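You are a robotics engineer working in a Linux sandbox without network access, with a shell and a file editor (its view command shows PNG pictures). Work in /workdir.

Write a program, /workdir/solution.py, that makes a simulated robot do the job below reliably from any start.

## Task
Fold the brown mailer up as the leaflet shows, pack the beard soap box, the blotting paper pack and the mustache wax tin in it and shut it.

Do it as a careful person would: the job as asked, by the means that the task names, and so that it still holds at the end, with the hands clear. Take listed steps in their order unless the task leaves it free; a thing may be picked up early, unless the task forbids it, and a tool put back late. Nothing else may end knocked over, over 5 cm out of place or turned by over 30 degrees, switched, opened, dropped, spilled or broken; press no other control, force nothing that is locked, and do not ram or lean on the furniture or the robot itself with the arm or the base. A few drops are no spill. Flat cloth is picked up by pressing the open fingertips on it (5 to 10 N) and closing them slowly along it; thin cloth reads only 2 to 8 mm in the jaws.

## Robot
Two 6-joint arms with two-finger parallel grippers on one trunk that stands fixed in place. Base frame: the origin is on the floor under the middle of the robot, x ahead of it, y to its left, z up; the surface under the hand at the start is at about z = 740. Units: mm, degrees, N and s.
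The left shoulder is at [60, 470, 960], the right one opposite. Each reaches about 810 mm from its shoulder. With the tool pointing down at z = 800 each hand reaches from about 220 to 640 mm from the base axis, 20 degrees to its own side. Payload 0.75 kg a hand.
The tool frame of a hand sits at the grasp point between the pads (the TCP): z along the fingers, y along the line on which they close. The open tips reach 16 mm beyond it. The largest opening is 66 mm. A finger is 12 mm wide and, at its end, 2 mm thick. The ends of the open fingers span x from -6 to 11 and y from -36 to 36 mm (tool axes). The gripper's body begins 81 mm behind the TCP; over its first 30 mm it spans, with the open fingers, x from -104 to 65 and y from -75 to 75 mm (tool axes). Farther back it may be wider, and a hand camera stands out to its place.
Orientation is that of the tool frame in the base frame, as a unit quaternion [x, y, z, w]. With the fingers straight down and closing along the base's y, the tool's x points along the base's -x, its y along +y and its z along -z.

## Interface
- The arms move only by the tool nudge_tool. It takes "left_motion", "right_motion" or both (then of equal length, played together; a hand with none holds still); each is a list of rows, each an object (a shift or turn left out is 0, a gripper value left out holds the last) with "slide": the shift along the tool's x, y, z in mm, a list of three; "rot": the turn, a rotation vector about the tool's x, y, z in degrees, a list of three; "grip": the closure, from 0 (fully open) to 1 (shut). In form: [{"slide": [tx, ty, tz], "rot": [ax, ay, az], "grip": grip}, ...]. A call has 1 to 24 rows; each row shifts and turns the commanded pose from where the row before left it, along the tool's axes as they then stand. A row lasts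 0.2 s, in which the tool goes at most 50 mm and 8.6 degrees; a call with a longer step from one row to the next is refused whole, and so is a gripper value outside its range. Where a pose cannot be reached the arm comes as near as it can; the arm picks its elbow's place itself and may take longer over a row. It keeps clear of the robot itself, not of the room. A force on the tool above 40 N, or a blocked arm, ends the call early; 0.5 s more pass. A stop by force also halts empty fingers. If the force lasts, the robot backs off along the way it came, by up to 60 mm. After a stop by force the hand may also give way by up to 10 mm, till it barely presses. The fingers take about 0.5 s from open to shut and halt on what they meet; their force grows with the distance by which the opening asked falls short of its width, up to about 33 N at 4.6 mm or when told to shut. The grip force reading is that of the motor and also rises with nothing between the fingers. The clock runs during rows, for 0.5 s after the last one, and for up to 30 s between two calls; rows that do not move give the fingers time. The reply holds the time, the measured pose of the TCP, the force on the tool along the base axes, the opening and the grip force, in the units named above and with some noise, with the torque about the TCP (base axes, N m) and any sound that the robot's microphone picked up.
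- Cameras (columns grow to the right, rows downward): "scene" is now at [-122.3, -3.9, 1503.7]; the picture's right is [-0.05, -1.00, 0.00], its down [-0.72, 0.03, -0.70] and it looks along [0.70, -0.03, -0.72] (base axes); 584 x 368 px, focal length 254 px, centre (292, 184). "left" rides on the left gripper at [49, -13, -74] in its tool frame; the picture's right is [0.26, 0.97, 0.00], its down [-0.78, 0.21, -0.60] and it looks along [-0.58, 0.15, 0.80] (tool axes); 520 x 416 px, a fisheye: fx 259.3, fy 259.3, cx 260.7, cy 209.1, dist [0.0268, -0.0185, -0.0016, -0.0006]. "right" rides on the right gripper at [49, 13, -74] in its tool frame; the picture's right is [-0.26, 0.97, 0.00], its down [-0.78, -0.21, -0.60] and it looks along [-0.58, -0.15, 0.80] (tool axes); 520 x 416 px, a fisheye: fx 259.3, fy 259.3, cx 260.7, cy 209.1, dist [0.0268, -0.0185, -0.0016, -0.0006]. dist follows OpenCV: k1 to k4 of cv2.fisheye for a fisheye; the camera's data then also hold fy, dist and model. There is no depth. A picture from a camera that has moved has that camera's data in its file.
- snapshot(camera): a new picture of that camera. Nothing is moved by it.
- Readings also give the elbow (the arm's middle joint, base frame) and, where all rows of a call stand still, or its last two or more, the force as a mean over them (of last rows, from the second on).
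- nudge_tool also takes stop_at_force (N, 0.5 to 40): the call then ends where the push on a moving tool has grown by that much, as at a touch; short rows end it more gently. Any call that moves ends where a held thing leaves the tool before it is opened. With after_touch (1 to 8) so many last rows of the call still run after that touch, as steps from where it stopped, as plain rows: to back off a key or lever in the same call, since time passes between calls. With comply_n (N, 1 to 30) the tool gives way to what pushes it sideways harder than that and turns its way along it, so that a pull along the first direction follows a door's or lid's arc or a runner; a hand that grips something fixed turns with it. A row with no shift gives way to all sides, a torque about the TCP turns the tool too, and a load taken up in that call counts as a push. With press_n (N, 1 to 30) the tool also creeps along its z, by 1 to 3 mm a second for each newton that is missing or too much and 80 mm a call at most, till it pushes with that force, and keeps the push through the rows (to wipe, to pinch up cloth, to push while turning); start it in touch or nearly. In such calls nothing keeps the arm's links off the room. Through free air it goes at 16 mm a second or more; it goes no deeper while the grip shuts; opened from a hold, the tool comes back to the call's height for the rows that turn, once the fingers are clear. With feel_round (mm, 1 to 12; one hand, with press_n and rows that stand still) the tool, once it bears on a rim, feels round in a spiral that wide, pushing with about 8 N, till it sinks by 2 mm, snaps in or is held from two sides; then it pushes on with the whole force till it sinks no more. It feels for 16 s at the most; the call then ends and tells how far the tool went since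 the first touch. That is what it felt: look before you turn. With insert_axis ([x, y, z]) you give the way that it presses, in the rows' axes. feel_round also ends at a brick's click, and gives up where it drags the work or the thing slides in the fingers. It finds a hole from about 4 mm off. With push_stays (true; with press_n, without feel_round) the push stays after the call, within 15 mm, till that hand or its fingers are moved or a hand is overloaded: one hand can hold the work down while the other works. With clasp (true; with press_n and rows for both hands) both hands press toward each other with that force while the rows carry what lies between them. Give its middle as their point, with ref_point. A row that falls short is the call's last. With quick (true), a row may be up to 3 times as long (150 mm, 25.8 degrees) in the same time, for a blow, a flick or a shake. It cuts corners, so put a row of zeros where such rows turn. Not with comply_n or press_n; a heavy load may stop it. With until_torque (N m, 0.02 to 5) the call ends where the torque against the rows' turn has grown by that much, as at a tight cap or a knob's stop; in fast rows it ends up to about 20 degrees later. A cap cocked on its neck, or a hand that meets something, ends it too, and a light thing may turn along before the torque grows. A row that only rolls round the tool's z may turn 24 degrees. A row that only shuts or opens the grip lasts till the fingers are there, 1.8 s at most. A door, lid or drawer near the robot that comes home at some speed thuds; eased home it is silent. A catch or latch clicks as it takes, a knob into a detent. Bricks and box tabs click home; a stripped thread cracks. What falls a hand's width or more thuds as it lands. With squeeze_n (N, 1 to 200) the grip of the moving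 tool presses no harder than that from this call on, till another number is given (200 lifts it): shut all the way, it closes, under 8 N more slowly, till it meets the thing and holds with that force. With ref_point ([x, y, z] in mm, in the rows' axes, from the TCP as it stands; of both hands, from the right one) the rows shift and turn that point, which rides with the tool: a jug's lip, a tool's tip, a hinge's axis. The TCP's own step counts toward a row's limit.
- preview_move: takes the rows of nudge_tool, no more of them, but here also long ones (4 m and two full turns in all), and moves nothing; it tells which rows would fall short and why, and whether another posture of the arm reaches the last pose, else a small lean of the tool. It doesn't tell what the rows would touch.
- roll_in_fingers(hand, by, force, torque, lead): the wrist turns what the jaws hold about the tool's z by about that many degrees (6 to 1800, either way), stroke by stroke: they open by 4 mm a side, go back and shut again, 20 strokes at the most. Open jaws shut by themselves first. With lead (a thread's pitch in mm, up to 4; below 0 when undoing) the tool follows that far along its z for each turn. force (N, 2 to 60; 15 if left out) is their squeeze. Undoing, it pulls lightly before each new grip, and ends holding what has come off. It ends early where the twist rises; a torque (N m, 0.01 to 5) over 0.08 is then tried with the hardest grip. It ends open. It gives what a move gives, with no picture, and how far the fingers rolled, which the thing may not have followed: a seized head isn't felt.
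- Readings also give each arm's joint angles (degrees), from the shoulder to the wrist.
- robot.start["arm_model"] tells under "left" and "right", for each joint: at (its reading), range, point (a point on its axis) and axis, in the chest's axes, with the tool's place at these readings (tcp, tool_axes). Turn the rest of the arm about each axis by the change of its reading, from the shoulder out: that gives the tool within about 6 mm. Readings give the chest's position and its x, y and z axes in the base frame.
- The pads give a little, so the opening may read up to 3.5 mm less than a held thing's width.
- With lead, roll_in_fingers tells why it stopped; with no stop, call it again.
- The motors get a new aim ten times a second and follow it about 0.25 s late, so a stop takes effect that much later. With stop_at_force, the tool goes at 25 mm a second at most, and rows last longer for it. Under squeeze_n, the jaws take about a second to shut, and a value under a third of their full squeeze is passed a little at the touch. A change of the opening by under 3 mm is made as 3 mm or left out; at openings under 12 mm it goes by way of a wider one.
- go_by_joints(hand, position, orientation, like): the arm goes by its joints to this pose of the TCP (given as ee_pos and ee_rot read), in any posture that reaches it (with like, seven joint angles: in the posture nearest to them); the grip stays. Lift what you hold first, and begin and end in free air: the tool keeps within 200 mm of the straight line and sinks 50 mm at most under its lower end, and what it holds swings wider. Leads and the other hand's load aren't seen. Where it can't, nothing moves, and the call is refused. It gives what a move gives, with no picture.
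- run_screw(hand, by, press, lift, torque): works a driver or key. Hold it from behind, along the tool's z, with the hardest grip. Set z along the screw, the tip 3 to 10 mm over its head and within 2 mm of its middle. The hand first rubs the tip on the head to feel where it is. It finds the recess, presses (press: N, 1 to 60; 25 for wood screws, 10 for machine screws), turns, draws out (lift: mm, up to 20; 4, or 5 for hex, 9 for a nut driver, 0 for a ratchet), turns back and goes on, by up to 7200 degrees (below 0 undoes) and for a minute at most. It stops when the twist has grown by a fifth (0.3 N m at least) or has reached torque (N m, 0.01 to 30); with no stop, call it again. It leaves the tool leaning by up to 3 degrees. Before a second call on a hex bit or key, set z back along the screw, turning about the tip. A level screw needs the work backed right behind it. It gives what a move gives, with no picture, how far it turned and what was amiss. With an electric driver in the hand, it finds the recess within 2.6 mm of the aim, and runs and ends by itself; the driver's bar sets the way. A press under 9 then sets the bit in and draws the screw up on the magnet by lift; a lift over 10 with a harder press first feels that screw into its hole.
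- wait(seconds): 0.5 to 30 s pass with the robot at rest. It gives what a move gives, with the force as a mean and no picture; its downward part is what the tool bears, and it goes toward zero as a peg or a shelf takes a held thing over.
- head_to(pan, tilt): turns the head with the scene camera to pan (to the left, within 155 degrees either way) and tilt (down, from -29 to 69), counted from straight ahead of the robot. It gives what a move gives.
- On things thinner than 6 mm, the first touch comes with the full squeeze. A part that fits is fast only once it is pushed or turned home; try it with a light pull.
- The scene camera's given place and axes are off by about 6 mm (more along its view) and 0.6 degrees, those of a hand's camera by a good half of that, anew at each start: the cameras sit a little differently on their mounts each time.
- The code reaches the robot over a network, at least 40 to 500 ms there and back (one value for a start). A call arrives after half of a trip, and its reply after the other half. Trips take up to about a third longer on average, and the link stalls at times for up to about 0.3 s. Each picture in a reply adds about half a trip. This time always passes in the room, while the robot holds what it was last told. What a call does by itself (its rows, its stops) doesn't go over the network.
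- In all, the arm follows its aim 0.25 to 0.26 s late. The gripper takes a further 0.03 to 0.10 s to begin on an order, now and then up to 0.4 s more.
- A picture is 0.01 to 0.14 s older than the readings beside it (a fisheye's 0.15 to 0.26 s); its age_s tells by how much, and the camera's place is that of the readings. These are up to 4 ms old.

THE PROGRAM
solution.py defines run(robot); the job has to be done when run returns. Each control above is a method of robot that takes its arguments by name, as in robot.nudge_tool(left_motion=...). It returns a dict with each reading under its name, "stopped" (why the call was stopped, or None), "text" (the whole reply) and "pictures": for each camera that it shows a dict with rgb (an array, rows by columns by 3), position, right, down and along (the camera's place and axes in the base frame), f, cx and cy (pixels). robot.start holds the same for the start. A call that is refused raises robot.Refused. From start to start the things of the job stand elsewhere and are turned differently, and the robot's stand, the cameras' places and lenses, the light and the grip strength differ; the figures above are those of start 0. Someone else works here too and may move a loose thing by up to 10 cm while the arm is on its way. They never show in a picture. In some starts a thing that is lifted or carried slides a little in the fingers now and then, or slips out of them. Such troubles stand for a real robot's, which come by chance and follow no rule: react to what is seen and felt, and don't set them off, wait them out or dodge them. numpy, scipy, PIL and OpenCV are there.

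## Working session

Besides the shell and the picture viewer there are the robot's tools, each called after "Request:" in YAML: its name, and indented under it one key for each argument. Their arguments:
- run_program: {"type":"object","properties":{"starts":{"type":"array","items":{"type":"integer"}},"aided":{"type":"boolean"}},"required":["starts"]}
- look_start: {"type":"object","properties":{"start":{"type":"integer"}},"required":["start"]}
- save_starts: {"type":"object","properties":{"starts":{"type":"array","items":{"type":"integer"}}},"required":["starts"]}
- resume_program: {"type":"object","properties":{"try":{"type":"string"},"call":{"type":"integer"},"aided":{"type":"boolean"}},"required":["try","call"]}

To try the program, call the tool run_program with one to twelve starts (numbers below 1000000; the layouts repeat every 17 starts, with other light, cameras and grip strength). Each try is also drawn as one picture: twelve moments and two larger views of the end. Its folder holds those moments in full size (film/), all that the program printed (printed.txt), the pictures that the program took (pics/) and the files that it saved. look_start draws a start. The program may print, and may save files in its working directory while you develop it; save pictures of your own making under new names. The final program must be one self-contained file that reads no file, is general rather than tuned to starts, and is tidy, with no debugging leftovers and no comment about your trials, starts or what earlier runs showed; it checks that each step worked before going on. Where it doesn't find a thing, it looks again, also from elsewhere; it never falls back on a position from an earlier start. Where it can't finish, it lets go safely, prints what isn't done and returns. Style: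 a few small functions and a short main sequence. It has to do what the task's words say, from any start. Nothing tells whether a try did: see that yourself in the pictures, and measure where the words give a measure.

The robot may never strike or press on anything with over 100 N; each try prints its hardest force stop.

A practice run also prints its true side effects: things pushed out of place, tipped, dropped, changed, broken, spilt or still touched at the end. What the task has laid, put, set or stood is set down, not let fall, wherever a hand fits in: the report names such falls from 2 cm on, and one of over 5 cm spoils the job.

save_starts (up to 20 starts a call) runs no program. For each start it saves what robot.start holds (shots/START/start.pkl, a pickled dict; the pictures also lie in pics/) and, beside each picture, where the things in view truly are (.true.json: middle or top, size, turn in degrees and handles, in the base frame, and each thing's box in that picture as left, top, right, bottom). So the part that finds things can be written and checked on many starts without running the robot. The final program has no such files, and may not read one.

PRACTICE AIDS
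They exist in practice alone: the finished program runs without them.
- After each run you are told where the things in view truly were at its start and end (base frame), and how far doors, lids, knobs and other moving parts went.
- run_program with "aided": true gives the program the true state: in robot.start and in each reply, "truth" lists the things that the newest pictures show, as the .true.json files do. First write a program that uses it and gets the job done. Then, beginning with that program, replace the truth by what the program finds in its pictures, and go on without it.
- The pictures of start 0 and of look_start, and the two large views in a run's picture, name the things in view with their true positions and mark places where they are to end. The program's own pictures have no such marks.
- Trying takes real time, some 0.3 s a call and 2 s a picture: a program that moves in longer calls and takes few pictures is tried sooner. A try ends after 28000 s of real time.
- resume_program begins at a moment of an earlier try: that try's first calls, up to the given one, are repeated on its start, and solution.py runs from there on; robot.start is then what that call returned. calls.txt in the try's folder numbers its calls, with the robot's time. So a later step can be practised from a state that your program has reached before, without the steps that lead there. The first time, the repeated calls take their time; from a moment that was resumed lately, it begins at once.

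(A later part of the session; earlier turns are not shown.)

```bash
cd /workdir; cat src/10_kin.py src/40_vision.py src/50_belief.py src/52_survey.py
```

```text
# ---------------------------------------------------------------- arm kinematics

UPPER_ARM = np.array([59.55, 0.0, 300.0])
FOREARM = 300.0
HAND = 199.8
RANGE = np.array([[-173, -102, 15, -173, -103, -173], [173, 69, 176, 173, 124, 173]])


def shoulder(hand):
    return np.array([60.0, 470.0 * SIDE[hand], 960.0])


def chain(hand, q):
    """A point on each joint's axis, the axes, and the tool's pose."""
    s, p0 = SIDE[hand], shoulder(hand)
    r0 = rz(-s * q[0])
    r1 = r0 @ ry(q[1])
    r2 = r1 @ ry(q[2] - 90)
    r3 = r2 @ rx(-s * q[3])
    r4 = r3 @ ry(q[4])
    r5 = r4 @ rx(-s * q[5])
    p1 = p0 + r1 @ UPPER_ARM
    p2 = p1 + r2[:, 0] * FOREARM
    axes = [-s * UP, r0[:, 1], r1[:, 1], -s * r2[:, 0], r3[:, 1], -s * r4[:, 0]]
    tool = pose(r5 @ ry(90), p2 + r5[:, 0] * HAND)
    return np.array([p0, p0, p1, p2, p2, p2]), np.array(axes), tool


def forward(hand, q):
    return chain(hand, q)[2]


def inverse(hand, tool):
    """The joint angles for a tool pose, elbow up and wrist bent down."""
    s = SIDE[hand]
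    w = tool[:3, 3] - tool[:3, 2] * HAND - shoulder(hand)
    upper, r = np.linalg.norm(UPPER_ARM), np.hypot(w[0], w[1])
    d = min(np.hypot(r, w[2]), upper + FOREARM - 0.01)
    rise = np.arctan2(w[2], r) + np.arccos((upper ** 2 + d * d - FOREARM ** 2) / (2 * upper * d))
    heading = np.degrees(np.arctan2(w[1], w[0]))
    lean = np.degrees(np.arctan2(UPPER_ARM[2], UPPER_ARM[0]) - rise)
    dip = -np.degrees(np.arctan2(w[2] - upper * np.sin(rise), r - upper * np.cos(rise)))
    m = (rz(heading) @ ry(dip)).T @ tool[:3, :3] @ ry(-90)
    roll, bend, twist = np.degrees([np.arctan2(m[1, 0], -m[2, 0]), np.arccos(np.clip(m[0, 0], -1, 1)),
                                    np.arctan2(m[0, 1], m[0, 2])])
    return wrap(np.array([-s * heading, lean, dip - lean + 90, -s * roll, bend, -s * twist]))


def torques(hand, q, point, force):
    """The joint torques (N m) of a force at a point of the hand."""
    points, axes, tool = chain(hand, q)
    return np.cross(axes, apply(tool, point) - points) @ np.asarray(force, float) / 1000


def room(hand, tool):
    """How far a tool pose is from the limits of the arm, roughly in degrees."""
    q, reach = inverse(hand, tool), np.linalg.norm(apply(tool, (0, 0, -HAND)) - shoulder(hand))
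    return min((592 - reach) / 2, 2 * (66 - q[1]), q[2] - 22, 168 - abs(q[3]), q[4] - 20, 120 - q[4], 166 - abs(q[5]))


# ---------------------------------------------------------------- pictures

class Picture:
    """A camera picture with its lens model."""

    def __init__(self, data):
        axes = np.array([data["right"], data["down"], data["along"]]).T
        self.pose = pose(Rotation.from_matrix(axes).as_matrix(), data["position"])
        self.focal = np.array([data["f"], data.get("fy", data["f"])])
        self.centre = np.array([data["cx"], data["cy"]])
        self.dist = data.get("dist") if data.get("model") == "fisheye" else None
        self.rgb = cv2.GaussianBlur(data["rgb"].astype(np.float32), (0, 0), 0.6)
        soft = cv2.GaussianBlur(self.rgb, (0, 0), 0.8) + 4
        self.warmth = np.log(soft[..., 0] / soft[..., 2])
        self.light = soft.max(2)
        self.white = np.percentile(self.light, 90)
        self.dark = self.light < 0.36 * self.white
        tint = np.log(soft[..., ::2] / soft[..., 1:2]) @ (1, 1j)
        self.tint = tint - np.mean(tint[self.light >= 0.98 * self.white])

    def bent(self, angle):
        return angle * np.polyval([*self.dist[::-1], 1], angle * angle)

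    def project(self, points):
        """Pixels of points given in the camera's frame."""
        if self.dist is None:
            scale = 1 / np.maximum(points[..., 2], 1e-3)
        else:
            r = np.hypot(points[..., 0], points[..., 1]) + 1e-9
            scale = self.bent(np.minimum(np.arctan2(r, points[..., 2]), 1.5)) / r
        return self.centre + self.focal * points[..., :2] * scale[..., None]

    def rays(self, pixels):
        xy = (np.asarray(pixels, float) - self.centre) / self.focal
        if self.dist is None:
            return unit(np.concatenate([xy, np.ones_like(xy[..., :1])], -1))
        r = np.linalg.norm(xy, axis=-1, keepdims=True) + 1e-9
        angle = np.minimum(r, 1.4)
        for _ in range(5):
            angle = np.minimum(angle + r - self.bent(angle), 1.5)
        return np.concatenate([xy / r * np.sin(angle), np.cos(angle)], -1)

    def coloured(self, hue, strength=0.09):
        """The pixels of a hue: a direction in the plane of log(red / green) and log(blue / green)."""
        tint = self.tint * np.exp(-1j * np.radians(hue))
        return (tint.real > strength) & (np.abs(tint.imag) < 0.5 * tint.real) & (self.light > 0.15 * self.white)

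    def inside(self, pixels, margin=4):
        size = np.array(self.dark.shape[::-1])
        return np.all((pixels > margin) & (pixels < size - 1 - margin), -1)


def sample(image, pixels):
    return map_coordinates(image, [pixels[..., 1], pixels[..., 0]], order=1, mode="nearest", output=np.float32)


def profiles(image, pixels, normals, offsets, spread=1.0):
    """The image along each normal, averaged over three parallel lines."""
    line = pixels[:, None] + normals[:, None] * offsets[None, :, None]
    along = (normals[:, ::-1] * (1, -1))[:, None] * spread
    return sum(sample(image, line + k * along) for k in (-1, 0, 1)) / 3


def best_peak(score, offsets, reach):
    """The offset and height of each row's best local maximum, nearer ones preferred."""
    peak = np.zeros_like(score, bool)
    peak[:, 1:-1] = (score[:, 1:-1] >= score[:, :-2]) & (score[:, 1:-1] > score[:, 2:])
    peak &= np.abs(offsets) <= reach
    k = np.argmax(np.where(peak, score * (1 - 0.5 * (offsets / reach) ** 2), -1), 1).clip(1, len(offsets) - 2)
    rows = np.arange(len(score))
    a, b, c = score[rows, k - 1], score[rows, k], score[rows, k + 1]
    shift = np.clip(0.5 * (c - a) / np.maximum(2 * b - a - c, 1e-9), -0.5, 0.5)
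    return offsets[k] + shift * (offsets[1] - offsets[0]), np.where(peak[rows, k], b, 0)


def visible_edges(picture, camera, angles):
    """The edge samples that the camera (its pose in the mailer's frame) should see."""
    poses = fold(angles)
    to_camera = np.array([inv(camera) @ poses[n] for n in NAMES])[EDGE_PANEL]
    rot, shift = to_camera[:, :3, :3], to_camera[:, :3, 3]

    def pixels(points):
        return picture.project(np.einsum("nij,nj->ni", rot, points) + shift)

    eye = -np.einsum("nji,nj->ni", rot, shift) - EDGE_POINT
    face = np.sign(eye[:, 2:]) * UP * CARD / 2
    flat = np.array([abs(angles.get(n, 0)) < 12 and "top" not in n and "inner" not in n for n in NAMES])
    crease = (EDGE_BEYOND < EDGE_PANEL) & flat[EDGE_PANEL]
    cut_seen = (np.sum(eye * EDGE_OUT, 1) > 0) & ~crease
    points = EDGE_POINT + np.where(cut_seen[:, None], -face, face)
    at = pixels(points)
    tangent = unit(pixels(points + np.cross(UP, EDGE_OUT)) - at)
    normals = tangent[:, ::-1] * (1, -1)
    inner = pixels(EDGE_POINT + face - 2 * EDGE_OUT)
    normals *= np.sign(np.sum(normals * (at - inner), 1))[:, None]
    own, beyond, farther = (cast(poses, camera[:3, 3], picture.rays(p) @ camera[:3, :3].T)
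                            for p in (inner, at + 1.5 * normals, at + 4 * normals))
    slant = np.abs(unit(eye)[:, 2])
    seen = picture.inside(at) & (own == EDGE_PANEL) & (slant > 0.12)
    rim = ~crease & (beyond == 255) & ((farther == 255) | (EDGE_PANEL == 0))
    keep = seen & (rim | crease & (eye[:, 2] > 0) & (slant > 0.3))
    width = np.linalg.norm(pixels(points + 4 * EDGE_OUT) - at, axis=1)
    return dict(panel=EDGE_PANEL[keep], point=points[keep], at=at[keep], normal=normals[keep],
                crease=crease[keep], width=width[keep])


def match_edges(picture, edges, reach):
    """Where the picture shows each edge sample: its offset along the normal, and a weight."""
    at, normals, crease = edges["at"], edges["normal"], edges["crease"]
    offsets = np.arange(-reach - 1, reach + 1.1, 0.5)

    def line(image, shift, spread=1.0):
        return profiles(image, at + normals * np.reshape(shift, (-1, 1)), normals, offsets, spread)

    blue, green = picture.rgb[..., 2], picture.rgb[..., 1]
    inner, outer = line(picture.warmth, -3.5), line(picture.warmth, 2.0)
    clear = (line(picture.light, -4) > 0.3 * picture.white) & (line(picture.light, 2.5) > 0.36 * picture.white)
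    step = (line(blue, 0.75) - line(blue, -0.75)) / picture.white * (inner - outer > 0.12) * clear
    width = np.clip(edges["width"], 2, 12)
    left, middle, right = line(green, -width, 3), (line(green, -width / 4, 3) + line(green, width / 4, 3)) / 2, line(green, width, 3)
    ridge = ((np.minimum(left, right) + (left + right) / 2) / 2 - middle) / (middle + 1)
    ridge *= (middle > 0.33 * picture.white) & (np.abs(left - right) < 0.15 * middle) & (ridge < 0.25)
    found, height = best_peak(np.where(crease[:, None], ridge, step), offsets, reach)
    weight = np.where(crease, (height > 0.03) * np.minimum(1.0, 3 / width), height > 0.04)
    return found, weight


def fit_mailer(picture, predict, mean, cov, reaches=(20, 12, 7, 4, 3)):
    """Fit the unknowns x of predict(x) -> (camera pose, hinge angles) to the mailer's edges.

    Returns x, its covariance, the edge samples and which of them agree."""
    x, prior = np.array(mean, float), np.linalg.inv(cov)
    for reach in reaches:
        edges = visible_edges(picture, *predict(x))
        found, weight = match_edges(picture, edges, reach)

        def offsets(x):
            camera, angles = predict(x)
            poses = fold(angles)
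            t = np.array([inv(camera) @ poses[n] for n in NAMES])[edges["panel"]]
            at = picture.project(np.einsum("nij,nj->ni", t[:, :3, :3], edges["point"]) + t[:, :3, 3])
            return np.sum((at - edges["at"]) * edges["normal"], 1)

        start, dx = offsets(x), np.zeros(len(x))
        slope = np.array([(offsets(x + d) - start) / 0.01 for d in np.eye(len(x)) * 0.01]).T
        for scale in np.geomspace(reach, max(reach / 5, 0.8), 6):
            miss = found - slope @ dx
            w = (weight / (1 + (miss / scale) ** 2)) ** 2 / max(2.0, scale) ** 2
            information = slope.T @ (slope * w[:, None]) + prior
            dx = np.linalg.solve(information, slope.T @ (w * found) - prior @ (x - mean))
        x = x + dx
    edges["miss"] = found - slope @ dx
    edges["agree"] = (weight > 0) & (np.abs(edges["miss"]) < 1.5)
    edges["hidden"] = sample(picture.dark.astype(np.float32), edges["at"] + 2 * edges["normal"]) > 0
    return x, np.linalg.inv(information), edges


# ---------------------------------------------------------------- calibration and tracking

# Corners of a finger's outline: tool x, distance outward from its gripping face, tool z.
FINGER_CORNERS = np.array([[-10.92, 2.57, -10.4], [-1.52, 0.01, 16.12], [7.59, 0.14, 16.39],
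                           [8.1, 1.84, 16.78], [13.12, 12.31, -7.87]])
MOUNT_SPREAD = np.array([2.5, 2.5, 3.5, 0.3, 0.3, 0.3])
GOOD_FIT = 0.45


def camera_mount(hand):
    s = SIDE[hand]
    axes = np.array([[0.256 * s, 0.9667, 0], [-0.7756, 0.2055 * s, -0.5969], [-0.577, 0.1528 * s, 0.8023]]).T
    return pose(Rotation.from_matrix(axes).as_matrix(), [48.55, -13.0 * s, -73.8])


def fit_fingers(picture, hand, gap):
    """How a hand's camera really sits on its mount, from the outline of the open fingers."""
    points, tangents = [], []
    for sign in (1, -1):
        corners = (FINGER_CORNERS + (0, gap / 2, 0)) * (1, sign, 1)
        for a, b in corners[[(0, 1), (1, 2), (3, 4)]]:
            points += list(np.linspace(0.85 * a + 0.15 * b, 0.15 * a + 0.85 * b, 8))
            tangents += [unit(b - a) * sign] * 8

    def pixels(x, shift=0):
        return picture.project(apply(inv(camera_mount(hand) @ small_pose(x)), np.array(points) + shift))

    x, prior, red = np.zeros(6), np.diag(MOUNT_SPREAD ** -2), picture.rgb[..., 0]
    for reach in (26, 16, 10, 5, 3, 2):
        at, offsets = pixels(x), np.arange(-reach - 1, reach + 1.1, 0.5)
        normals = unit(pixels(x, tangents) - at)[:, ::-1] * (1, -1)
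        step = profiles(red, at + 0.75 * normals, normals, offsets) - profiles(red, at - 0.75 * normals, normals, offsets)
        step *= profiles(picture.light, at - 3 * normals, normals, offsets) < 0.4 * picture.white
        found, height = best_peak(step / picture.white, offsets, reach)
        slope = np.array([np.sum((pixels(x + d) - at) * normals, 1) / 0.01 for d in np.eye(6) * 0.01]).T
        dx = np.zeros(6)
        for scale in np.geomspace(reach, max(reach / 4, 0.6), 5):
            w = (height > 0.06) / (1 + ((found - slope @ dx) / scale) ** 2) / max(1.0, scale) ** 2
            information = slope.T @ (slope * w[:, None]) + prior
            dx = np.linalg.solve(information, slope.T @ (w * found) - prior @ x)
        x = x + dx
    return x, np.linalg.inv(information), np.mean((height > 0.06) & (np.abs(found) < 1))


class Belief:
    """A Kalman estimate of the arms' and cameras' errors and of the mailer's pose and hinge angles."""

    JOINTS = {"left": slice(0, 6), "right": slice(6, 12)}
    BASE = {"left": slice(12, 18), "right": slice(18, 24)}
    CAMERA = {"left": slice(24, 30), "right": slice(30, 36), "scene": slice(36, 42)}
    JITTER, BOX, PLACE = slice(42, 48), slice(48, 54), [48, 49, 53]
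    HINGE = {name: 54 + k for k, name in enumerate(HINGES)}

    def __init__(self):
        self.x = np.zeros(54 + len(HINGES))
        self.cov = np.diag(np.concatenate([
            [1.0, 0.5, 0.6, 2.5, 1.2, 2.5] * 2, [3, 3, 1.5, 0.3, 0.3, 0.05] * 2, MOUNT_SPREAD, MOUNT_SPREAD,
            [5, 5, 8, 0.6, 0.6, 0.6], [1] * 6, [20, 20, 0.05, 0.02, 0.02, 4], [0.05] * len(HINGES)]) ** 2)

    def reset(self, part, mean, spread):
        """Forget what was known of a part of the state."""
        index = np.atleast_1d(np.arange(len(self.x))[part])
        self.cov[index, :] = self.cov[:, index] = 0
        self.cov[np.ix_(index, index)] = spread if np.ndim(spread) == 2 else np.diag(np.ones(len(index)) * np.square(spread))
        self.x[part] = mean

    def loosen(self, shift, degrees):
        """The mailer may have slid and turned by about so much."""
        self.cov[self.BOX, self.BOX] += np.diag(np.square([shift, shift, 0, 0, 0, degrees]))

    def expect(self, angles, spread):
        for name, angle in angles.items():
            self.reset(self.HINGE[name], angle, spread)

    def angles(self, x=None):
        x = self.x if x is None else x
        return {name: x[k] for name, k in self.HINGE.items()}

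    def place(self):
        """The mailer's x, y and heading."""
        return self.x[self.PLACE]

    def near(self, place, shift, degrees):
        x, y, heading = self.place() - place
        return np.hypot(x, y) < shift and abs(heading) < degrees

    def box(self, x=None):
        b = (self.x if x is None else x)[self.BOX]
        return pose(rz(b[5]) @ rx(b[3]) @ ry(b[4]), b[:3] + (TABLE + CARD / 2) * UP)

    def base(self, hand, x):
        return pose(None, shoulder(hand)) @ small_pose(x[self.BASE[hand]]) @ pose(None, -shoulder(hand))

    def tool(self, hand, q, x=None):
        """Where the tool truly is at these joint readings."""
        x = self.x if x is None else x
        return self.base(hand, x) @ forward(hand, q + x[self.JOINTS[hand]])

    def joints(self, hand, tool):
        """The joint readings at which the tool truly is there."""
        return inverse(hand, inv(self.base(hand, self.x)) @ tool) - self.x[self.JOINTS[hand]]

    def camera_model(self, name, picture):
        """The camera's true pose as a function of the state."""
        if name == "scene":
            return lambda x: picture.pose @ small_pose(x[self.CAMERA[name]])
        mount = camera_mount(name)
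        q = inverse(name, picture.pose @ inv(mount))
        return lambda x: self.tool(name, q, x) @ small_pose(x[self.JITTER]) @ mount @ small_pose(x[self.CAMERA[name]])

    def camera(self, name, picture):
        return self.camera_model(name, picture)(self.x)

    def update(self, name, picture, reaches):
        """Take in a picture of the mailer. Returns the share of the expected edges that it shows."""
        self.reset(self.JITTER, 0, [0.5, 0.5, 0.4, 0.12, 0.12, 0.12])
        camera = self.camera_model(name, picture)
        x, cov, edges = fit_mailer(picture, lambda x: (inv(self.box(x)) @ camera(x), self.angles(x)),
                                   self.x, self.cov, reaches)
        share = edges["agree"].sum() / ((~edges["hidden"]).sum() + 10)
        self.edges = edges
        if share > GOOD_FIT:
            self.x, self.cov = x, (cov + cov.T) / 2
        return share


def box_at(place):
    return pose(rz(place[2]), (place[0], place[1], TABLE + CARD / 2))


def table_view(picture, camera, xs, ys, z=TABLE):
    """The pixels at which a grid of places at height z is seen."""
    grid = np.stack(np.meshgrid(xs, ys, [z], indexing="ij"), -1)[:, :, 0]
    return picture.project(apply(inv(camera), grid))


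def find_blank(picture, camera):
    """The flat blank's x, y and heading, by matching its outline with the brown patch on the table."""
    cell = 4.0
    xs, ys = np.arange(-200, 900, cell), np.arange(-700, 700, cell)
    pixels = table_view(picture, camera, xs, ys)
    warmth = sample(picture.warmth, pixels)
    usable = picture.inside(pixels) & (sample(picture.light, pixels) > 0.4 * picture.white)
    usable &= ((xs > 200) & (xs < 700))[:, None]
    brown = np.abs(warmth - np.percentile(warmth[usable], 40) - 0.45) < 0.24
    evidence = np.where(usable, np.where(brown, 1, -1), 0).astype(np.float32)
    span = np.arange(-80, 81) * cell
    grid = np.stack(np.meshgrid(span, span, [0], indexing="ij"), -1)[:, :, 0]
    best = (-np.inf,)
    for heading in range(-70, 71, 2):
        shape = (panel_at(grid @ rz(heading)) != 255).astype(np.float32)
        score = cv2.matchTemplate(evidence, shape, cv2.TM_CCORR) / shape.sum()
        i, j = np.unravel_index(score.argmax(), score.shape)
        best = max(best, (score[i, j], xs[i + 80], ys[j + 80], heading))
    return best[1:] if best[0] > 0.35 else None


class Glimpse:
    """A picture as a grid of rays, to compare with guesses at the mailer's place and folds."""

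    def __init__(self, picture, camera, step):
        rows, cols = np.mgrid[step:picture.dark.shape[0]:step, step:picture.dark.shape[1]:step].reshape(2, -1)
        card = picture.coloured(-55, 0.2)[rows, cols]
        self.origin, rays = camera[:3, 3], picture.rays(np.c_[cols, rows]) @ camera[:3, :3].T
        near = np.linalg.norm(np.cross(rays, (350, 0, TABLE) - self.origin), axis=1) < 400
        keep = near & (card | ~picture.dark[rows, cols])
        self.rays, self.card, self.shade = rays[keep], card[keep], np.log(picture.light[rows, cols])[keep]
        self.known = {}

    def misfit(self, poses):
        """Low where the panels cover what is brown, nothing else, and each is of one shade."""
        keys = [(k, panel.tobytes()) for k, panel in enumerate(poses)]
        self.known = {key: self.known[key] if key in self.known else depths(key[0], panel, self.origin, self.rays)
                      for key, panel in zip(keys, poses)}
        label = nearest(list(self.known.values()))
        covered = self.card & (label < 255)
        panel, shade = label[covered], self.shade[covered]
        mean = np.bincount(panel, shade) / np.maximum(np.bincount(panel), 1)
        return np.sum(label < 255) - 2 * covered.sum() + 0.8 * np.minimum(((shade - mean[panel]) / 0.3) ** 2, 1).sum()


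def search(glimpses, place, before, goal):
    """The place and hinge angles that suit the pictures best. Only the hinges of the goal may have changed."""
    def misfit(guess):
        place, angles = guess
        poses = [box_at(place) @ panel for panel in fold(angles).values()]
        if min(apply(panel, corners)[:, 2].min() for panel, corners in zip(poses, CORNERS)) < TABLE - 4:
            return np.inf
        return sum(glimpse.misfit(poses) for glimpse in glimpses) + 0.5 * sum(abs(angles[n] - goal[n]) for n in goal)

    place, angles = min(((place, {**before, **goal}), (place, before)), key=misfit)
    for scale in (32, 16, 8, 4, 2):
        steps = np.vstack([np.zeros(3), np.diag((1, 1, 0.4)), -np.diag((1, 1, 0.4))]) * scale
        for _ in range(8):
            last, (place, angles) = place, min(((place + step, angles) for step in steps), key=misfit)
            if np.all(place == last):
                break
        for name in goal:
            low, high = sorted((before[name], goal[name]))
            tried = np.arange(low - 24, high + 25, 8) if scale == 8 else angles[name] + np.array([-1, 1]) * min(scale, 8)
            place, angles = min(((place, {**angles, name: a}) for a in (angles[name], *tried)), key=misfit)
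    return place, angles


def interpret(belief, pictures, goal):
    """Bring the belief up to date with some pictures, after a step that should have led to these hinge angles."""
    glimpses = [Glimpse(p, belief.camera(name, p), 2 if name == "scene" else 5) for name, p in pictures.items()]
    place, angles = search(glimpses, belief.place(), belief.angles(), goal)
    belief.reset(belief.PLACE, place, (4, 4, 2))
    for name, angle in angles.items():
        belief.reset(belief.HINGE[name], angle, 2 if name in goal or abs(angle) > 5 else 0.05)
    return [belief.update(name, p, (4, 3, 2) if name == "scene" else (7, 4, 3)) for name, p in pictures.items()]


def survey(rig, goal=None):
    """Look at the mailer from the head and from each hand that is free."""
    cameras = ["scene"] + [name for name, hand in rig.hands.items() if not hand.busy]
    rig.pictures = {name: rig.picture(name) for name in cameras}
    return interpret(rig.belief, rig.pictures, goal or {})
```

```bash
cd /workdir; cat src/55_things.py src/70_setup.py src/85_pack.py src/88_main.py
```

```text
# ---------------------------------------------------------------- the things to pack

SOAP, PAPER, TIN = "beard soap box", "blotting paper pack", "mustache wax tin"
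SIZE = {SOAP: (66, 42, 20), PAPER: (62, 38, 18), TIN: (41, 41, 19)}
HUE = {SOAP: -130, PAPER: 22, TIN: 124}
COMPASS = np.array([rz(a)[:2, 0] for a in range(0, 360, 15)])


class Sighting:
    """A thing as it lies: the middle of its foot, the heading of its length, and its length, width and height."""

    def __init__(self, name, size, place, heading):
        self.name, self.size, self.place, self.heading = name, size, np.array(place, float), heading

    def corners(self):
        round_ = self.size[0] == self.size[1]
        foot = COMPASS if round_ else np.array([(1, 1), (1, 0), (1, -1), (-1, -1), (-1, 0), (-1, 1)])
        points = [(*(p * self.size[:2] / 2), z) for p in foot for z in (0, self.size[2])]
        return apply(pose(rz(self.heading), self.place), points)


def patches(picture, camera, name, level):
    """The patches of a thing's colour that could be it: where each lies, its pixels, and mm to a pixel there."""
    mask = picture.coloured(HUE[name], 0.04 if picture.white > 250 else 0.09)
    mask = cv2.morphologyEx(mask.astype(np.uint8), cv2.MORPH_CLOSE, np.ones((3, 3)))
    for contour in cv2.findContours(mask, cv2.RETR_EXTERNAL, cv2.CHAIN_APPROX_NONE)[0]:
        pixels = contour[:, 0].astype(float)
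        ray = camera[:3, :3] @ picture.rays(pixels.mean(0))
        distance = (level + 10 - camera[2, 3]) / min(ray[2], -1e-3)
        place, scale = camera[:3, 3] + distance * ray - 10 * UP, distance / picture.focal[0]
        if 250 < cv2.contourArea(contour) * scale ** 2 < 8000 and 130 < place[0] < 800 and abs(place[1]) < 620:
            yield place, pixels, scale


def find_thing(picture, camera, name, level=TABLE):
    """The thing's outline fitted to the patch of its colour; None unless all of it shows."""
    length, width, height = SIZE[name]
    lies = [(length, width, height)] + [(length, height, width), (width, height, length)] * (name != TIN)
    best, lowest = None, np.inf
    for place, pixels, scale in patches(picture, camera, name, level):
        extent = (pixels @ COMPASS.T).max(0) + 0.4

        def misfit(x, size):
            corners = Sighting(name, size, (x[0], x[1], level), x[2]).corners()
            return (picture.project(apply(inv(camera), corners)) @ COMPASS.T).max(0) - extent

        for size in lies:
            headings = sorted(range(0, 180, 15), key=lambda a: np.std(misfit([*place[:2], a], size)))
            fit = least_squares(misfit, [*place[:2], headings[0]], args=(size,), x_scale=(1, 1, 3), max_nfev=12)
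            miss = np.sqrt(np.mean(fit.fun ** 2)) * scale / (1.2 + scale) * (1 if size == lies[0] else 2)
            if miss < min(lowest, 1.3):
                best, lowest = Sighting(name, size, (*fit.x[:2], level), fit.x[2]), miss
                best.miss = miss
    return best


# ---------------------------------------------------------------- finding the mailer

def find_mailer(rig):
    """Find the flat blank from the head, turning it if need be."""
    belief = rig.belief
    for pan, tilt in ((0, 55), (12, 48), (-12, 62), (0, 55)):
        rig.take(rig.robot.head_to(pan=pan, tilt=tilt))
        scene = rig.picture("scene")
        place = find_blank(scene, belief.camera("scene", scene))
        if place is not None:
            belief.reset(belief.PLACE, place, (20, 20, 4))
            if belief.update("scene", scene, (7, 4, 3, 2)) > GOOD_FIT:
                return
    raise Unfinished("the mailer is nowhere to be seen")


def calibrate(rig):
    """Learn how the cameras sit and how the joints misread, from the fingers and from several views of the blank."""
    belief = rig.belief
    for hand in SIDE:
        rig.jump(hand, home(hand).tool)
        belief.reset(belief.CAMERA[hand], *fit_fingers(rig.picture(hand), hand, rig.arms[hand].gap)[:2])
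    find_mailer(rig)
    views = (180, 20, 90, (0, 40, 130)), (90, 35, 90, (10, 120, 90)), (150, 25, 30, (60, 20, 110))
    for hand, s in SIDE.items():
        good = 0
        for heading, lean, toward, shift in 2 * views:
            point = belief.box()[:3, 3] + np.multiply(shift, (1, s, 1))
            way = at(attitude(heading * s, lean, toward * s), np.maximum(point, (290, -np.inf, 0)), OPENING)
            while np.linalg.norm(apply(way.tool, (0, 0, -HAND)) - shoulder(hand)) > 570:
                way = way.shifted((-3, 10 * s, 0))
            rig.go(hand, way, way, step=40)
            if rig.look(hand, (28, 20, 12, 7, 4, 3)) > GOOD_FIT:
                good += 1
            else:
                say('view failed', hand, heading)
                rig.go(hand, home(hand), step=40)
                find_mailer(rig)
            if good == 3:
                break
        rig.go(hand, home(hand), step=40)


# ---------------------------------------------------------------- picking and placing

SLOT = {SOAP: 49, TIN: -49, PAPER: 0}
GRASP_HEIGHT, TILT = 5.0, 15.0
HAND_BOXES = np.array([[(-14, -46, -15), (16, 46, 17)], [(-29, -62, -72), (31, 62, -15)], [(-116, -78, -230), (71, 78, -68)]])


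def look_for(rig, camera, name):
    picture = rig.picture(camera)
    thing = find_thing(picture, rig.belief.camera(camera, picture), name)
    report(rig, camera, name, thing)
    return thing


def locate(rig, name):
    """Look for a thing from the head, then from each hand over several parts of the table."""
    thing = look_for(rig, "scene", name)
    for x, y in ((380, 400), (480, 260), (340, 200)):
        for hand, s in SIDE.items():
            if thing is None:
                rig.swing(hand, at(attitude(180), (x, y * s, 1000), OPENING))
                thing = look_for(rig, hand, name) or look_for(rig, "scene", name)
                rig.swing(hand, post(hand))
    if thing is None:
        raise Unfinished(f"the {name} is nowhere to be seen")
    return thing


def bearing(hand, point):
    x, y = (point - shoulder(hand))[:2]
    return np.degrees(np.arctan2(y, x))


def grasp_way(thing, heading, tilt, gap=OPENING):
    return at(attitude(heading, tilt, heading + 180), thing.place + GRASP_HEIGHT * UP, gap)


def choose_grasp(rig, thing, tilts):
    """The hand, heading and tilt that reach a thing across its width with the most room."""
    poses = fold(rig.belief.angles())
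    card = np.concatenate([apply(rig.belief.box() @ poses[n], EDGE_POINT[EDGE_PANEL == k]) for k, n in enumerate(NAMES)])
    ledge = [(175, y, 825) for y in range(-600, 600, 10)]
    obstacles = np.concatenate([card[card[:, 2] > TABLE + 6], ledge])
    headings = range(0, 360, 15) if thing.name == TIN else (thing.heading, thing.heading + 180)
    options = []
    for hand in SIDE:
        for heading in headings:
            for tilt in tilts:
                ways = [grasp_way(thing, heading, tilt).shifted(z * UP) for z in (0, 35, 70, 120)]
                inside = [apply(inv(way.tool), obstacles)[:, None] for way in ways]
                if all(room(hand, way.tool) > 0 for way in ways[:3]) and not any(
                        np.all((p > HAND_BOXES[:, 0]) & (p < HAND_BOXES[:, 1]), 2).any() for p in inside):
                    twist = (SIDE[hand] * (heading - bearing(hand, thing.place))) % 360
                    score = min(room(hand, ways[0].tool), 8) - abs(tilt - TILT) - abs(twist - 70) / 20 + SIDE[hand] * thing.place[1] / 10
                    options.append((score, hand, heading, tilt))
    if not options:
        raise Unfinished(f"no hand gets at the {thing.name}")
    return max(options)[1:]


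def pick(rig, thing, hand, heading, tilt):
    """Hover, look again and take hold. Returns the thing as it lay and the heading of the hand, or None."""
    arm = rig.arms[hand]
    rig.hands[hand].swing(grasp_way(thing, heading, tilt).shifted(150 * UP))
    for height in (70, 35):
        rig.go(hand, grasp_way(thing, heading, tilt).shifted(height * UP), step=25)
        seen = look_for(rig, hand, thing.name)
        turned = 0 if seen is None or thing.name == TIN else (seen.heading - heading + 90) % 180 - 90
        if seen is None or np.linalg.norm(seen.place - thing.place) > 30 or abs(turned) > 20:
            raise Unfinished(f"the {thing.name} is not where it was")
        thing, heading = seen, heading + turned
    way = grasp_way(thing, heading, tilt)
    rig.go(hand, way.shifted(8 * UP), step=10)
    rig.settle(hand, 1.5)
    rig.go(hand, way, step=5)
    rig.grip(hand, 0)
    rig.carrying = True
    rig.go(hand, arm.way.shifted(30 * UP), step=10)
    check_hold(arm, thing)
    return thing, heading


def check_hold(arm, thing):
    if abs(arm.gap - thing.size[1] + 1) > 6:
        raise Unfinished(f"the {thing.name} is not in the fingers")


def carry(rig, hand, start, end, point, tilt):
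    """Move a held thing level to a point, and there turn the hand to a heading the way that the wrist can go."""
    origin = apply(rig.arms[hand].way.tool, TIP)
    first, last = (start - bearing(hand, origin)) % 360, (end - bearing(hand, point)) % 360
    stages = [(place, first) for place in np.linspace(origin, point, 4)[1:]]
    stages += [(point, twist) for twist in np.linspace(first, last, 2 + int(abs(last - first) / 20))[1:]]
    headings = [bearing(hand, place) + twist for place, twist in stages]
    rig.go(hand, *[at(attitude(h, tilt, h + 180), place) for h, (place, _) in zip(headings, stages)])


def set_down(rig, hand, way, thing):
    """Lower a held thing until it stands, and let go."""
    arm = rig.arms[hand]
    rig.go(hand, way.shifted(12 * UP), step=10)
    rig.settle(hand, 1.5)
    check_hold(arm, thing)
    rig.feel(hand, way.shifted(8 * UP), 3.0, reach=20, step=1.2)
    say('down', thing.name, arm.tip() - apply(way.tool, TIP), arm.gap, arm.force)
    rig.go(hand, arm.way.shifted(1 * UP))
    rig.carrying = False
    rig.grip(hand, thing.size[1] + 6)
    rig.go(hand, arm.way.shifted(-25 * arm.way.tool[:3, 2]), step=6)


def put_in(rig, hand, thing, heading):
    """Carry a held thing over the side wall and set it in its place, the hand leaning away from the wall."""
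    hand, slot = rig.hands[hand], SLOT[thing.name] * SIDE[hand]
    lean = 16 * np.sign(slot)
    stance = 0, np.hypot(TILT, lean), np.degrees(np.arctan2(-lean, -TILT))
    level, gate = GRASP_HEIGHT + CARD / 2, apply(rig.belief.box(), (-40, 310 * hand.side, 35))
    carry(rig, hand.name, heading, rig.belief.place()[2], gate, TILT)
    over = [hand.way(np.array([-6, v, z]), (0, TILT, 180)) for v, z in ((175, 35), (150, 85), (slot - 1.5 * lean, 85))]
    hand.go(*over, step=20)
    check_hold(hand.arm, thing)
    rig.look(hand.name)
    hand.go(hand.way(np.array([0, slot - lean, 60]), stance))
    set_down(rig, hand.name, hand.way(np.array([2, slot, level]), stance), thing)
    hand.go(hand.way(np.array([-6, slot - 1.5 * lean, 90]), stance, hand.arm.way.gap))
    hand.leave((-15, 60, 80))


def out_of_the_way(rig, place):
    """Whether a thing there is clear of the hands' work and of the blank on its way to the bench."""
    stages = np.linspace(rig.belief.place(), NEAR, 6)
    swept = np.concatenate([apply(box_at(stage), EDGE_POINT) for stage in stages])
    return abs(place[1]) > 335 and np.linalg.norm((swept - place)[:, :2], axis=1).min() > 50


def park(rig, thing, others):
    """Set a thing down beside the work, turned so that it is easy to take again."""
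    hand, heading, tilt = choose_grasp(rig, thing, (15, 5, 25, 35, -15, -25, -35))
    thing, heading = pick(rig, thing, hand, heading, tilt)
    places = [np.array([x, y * SIDE[hand], TABLE]) for x in range(300, 541, 20) for y in range(365, 486, 30)]
    place = min(places, key=lambda p: np.linalg.norm(p - thing.place) + 1000 * (not out_of_the_way(rig, p))
                + 10 * sum(max(0, 100 - np.linalg.norm(p - other.place)) for other in others))
    twist = (SIDE[hand] * (heading - bearing(hand, thing.place))) % 360
    end = bearing(hand, place) + SIDE[hand] * np.clip(twist, 50, 310)
    carry(rig, hand, heading, end, place + 35 * UP, tilt)
    set_down(rig, hand, at(attitude(end, tilt, end + 180), place + GRASP_HEIGHT * UP), thing)
    rig.hands[hand].leave((0, 0, 110))


def in_the_way(rig):
    things = [locate(rig, name) for name in SIZE]
    return [t for t in things if not out_of_the_way(rig, t.place)], things


def clear_bench(rig):
    near, things = in_the_way(rig)
    for thing in near:
        park(rig, thing, [t for t in things if t is not thing])
        things = [locate(rig, name) if name == thing.name else t for name, t in zip(SIZE, things)]


def pack(rig, name):
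    thing = locate(rig, name)
    hand, heading, tilt = choose_grasp(rig, thing, [TILT])
    put_in(rig, hand, *pick(rig, thing, hand, heading, tilt))


def packed(rig, name):
    """Whether the hands' last pictures show the thing on the mailer's floor."""
    belief, places = rig.belief, []
    for hand in SIDE:
        picture = rig.pictures[hand]
        seen = [place for place, _, _ in patches(picture, belief.camera(hand, picture), name, TABLE + CARD)]
        places += [p for p in (apply(inv(belief.box()), place) for place in seen) if np.linalg.norm(p) < 200]
    say('packed', name[:5], *places)
    return len(places) > 0 and all(abs(u) < 35 and abs(v) < 66 for u, v, _ in places)


# ---------------------------------------------------------------- the job

def withdraw(rig):
    """Both hands let go and stand back, the one that holds the mailer last."""
    rig.carrying = False
    for hand in sorted(rig.hands.values(), key=lambda hand: hand.way_out is not None):
        if hand.busy:
            hand.leave()


def achieve(rig, aim, step, done, goal=None, tries=3):
    """Do a step and look, until it shows to be done. The goal tells which hinges it moves, and to about where."""
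    if skip(rig, aim): return
    for _ in range(tries):
        try:
            step()
        except Unfinished as trouble:
            print(f"{aim}: {trouble}")
        withdraw(rig)
        survey(rig, goal)
        mark(rig, aim, '')
        if done():
            return
    raise Unfinished(f"could not {aim}")


def folded(rig, least, *hinges):
    return lambda: all(rig.belief.angles()[name] > least for name in hinges)


def bring_to(rig, place):
    achieve(rig, f"bring the blank to {place[0]}", lambda: drag(rig, place), lambda: rig.belief.near(place, 12, 5), tries=4)


def fold_up(rig):
    left, right = rig.hands.values()
    bring_to(rig, NEAR)
    achieve(rig, "lift the lid", lambda: lift_lid(left, right), folded(rig, 25, "back"), {"back": 34, "lid": 2})
    bring_to(rig, BENCH)
    achieve(rig, "raise the front wall", lambda: fold_front(left, right), folded(rig, 80, "front"),
            {"front": 92, "left front ear": -20, "right front ear": -20}, 4)
    achieve(rig, "raise the back wall", lambda: fold_back(left, right), folded(rig, 80, "back"),
            {"back": 88, "lid": 2, "left back ear": -10, "right back ear": -10})
    for hand, holder in ((right, left), (left, right)):
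        ears = f"{hand.name} front ear", f"{hand.name} back ear"
        achieve(rig, f"fold in the {hand.name} ears", lambda: fold_ears(hand, holder), folded(rig, 65, *ears),
                {"front": 89, "back": 87, **dict.fromkeys(ears, 90)})
    for hand, holder in ((left, right), (right, left)):
        goal = {f"{hand.name} {part}": 90 for part in ("outer", "top", "inner", "front ear", "back ear")}
        achieve(rig, f"roll the {hand.name} wall", lambda: fold_side(hand, holder), folded(rig, 60, f"{hand.name} top"),
                {"front": 90, "back": 89, **goal}, 1)
        rig.belief.expect(goal, 1)
        achieve(rig, f"seat the {hand.name} wall", lambda: seat_side(hand), lambda: True)


def shut(rig):
    left, right = rig.hands.values()
    achieve(rig, "fold the tuck flap", lambda: fold_tuck(left, right), folded(rig, 50, "tuck"), {"tuck": 66, "lid": 2})
    for hand, holder in ((left, right), (right, left)):
        wing = f"{hand.name} wing"
        achieve(rig, f"fold the {wing}", lambda: fold_wing(hand, holder), folded(rig, 85, wing), {wing: 95, "lid": 0})
    achieve(rig, "shut the lid", lambda: shut_lid(left, right), folded(rig, 85, "lid"), {"lid": 90, "tuck": 89}, 1)


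def job(rig):
    if not skip(rig, 'cal'):
        calibrate(rig)
        for hand in SIDE:
            rig.swing(hand, post(hand))
        mark(rig, 'cal')
    achieve(rig, "clear the bench", lambda: clear_bench(rig), lambda: not in_the_way(rig)[0], tries=5)
    fold_up(rig)
    for name in SOAP, TIN, PAPER:
        achieve(rig, f"pack the {name}", lambda: pack(rig, name), lambda: packed(rig, name), tries=4)
    shut(rig)
```

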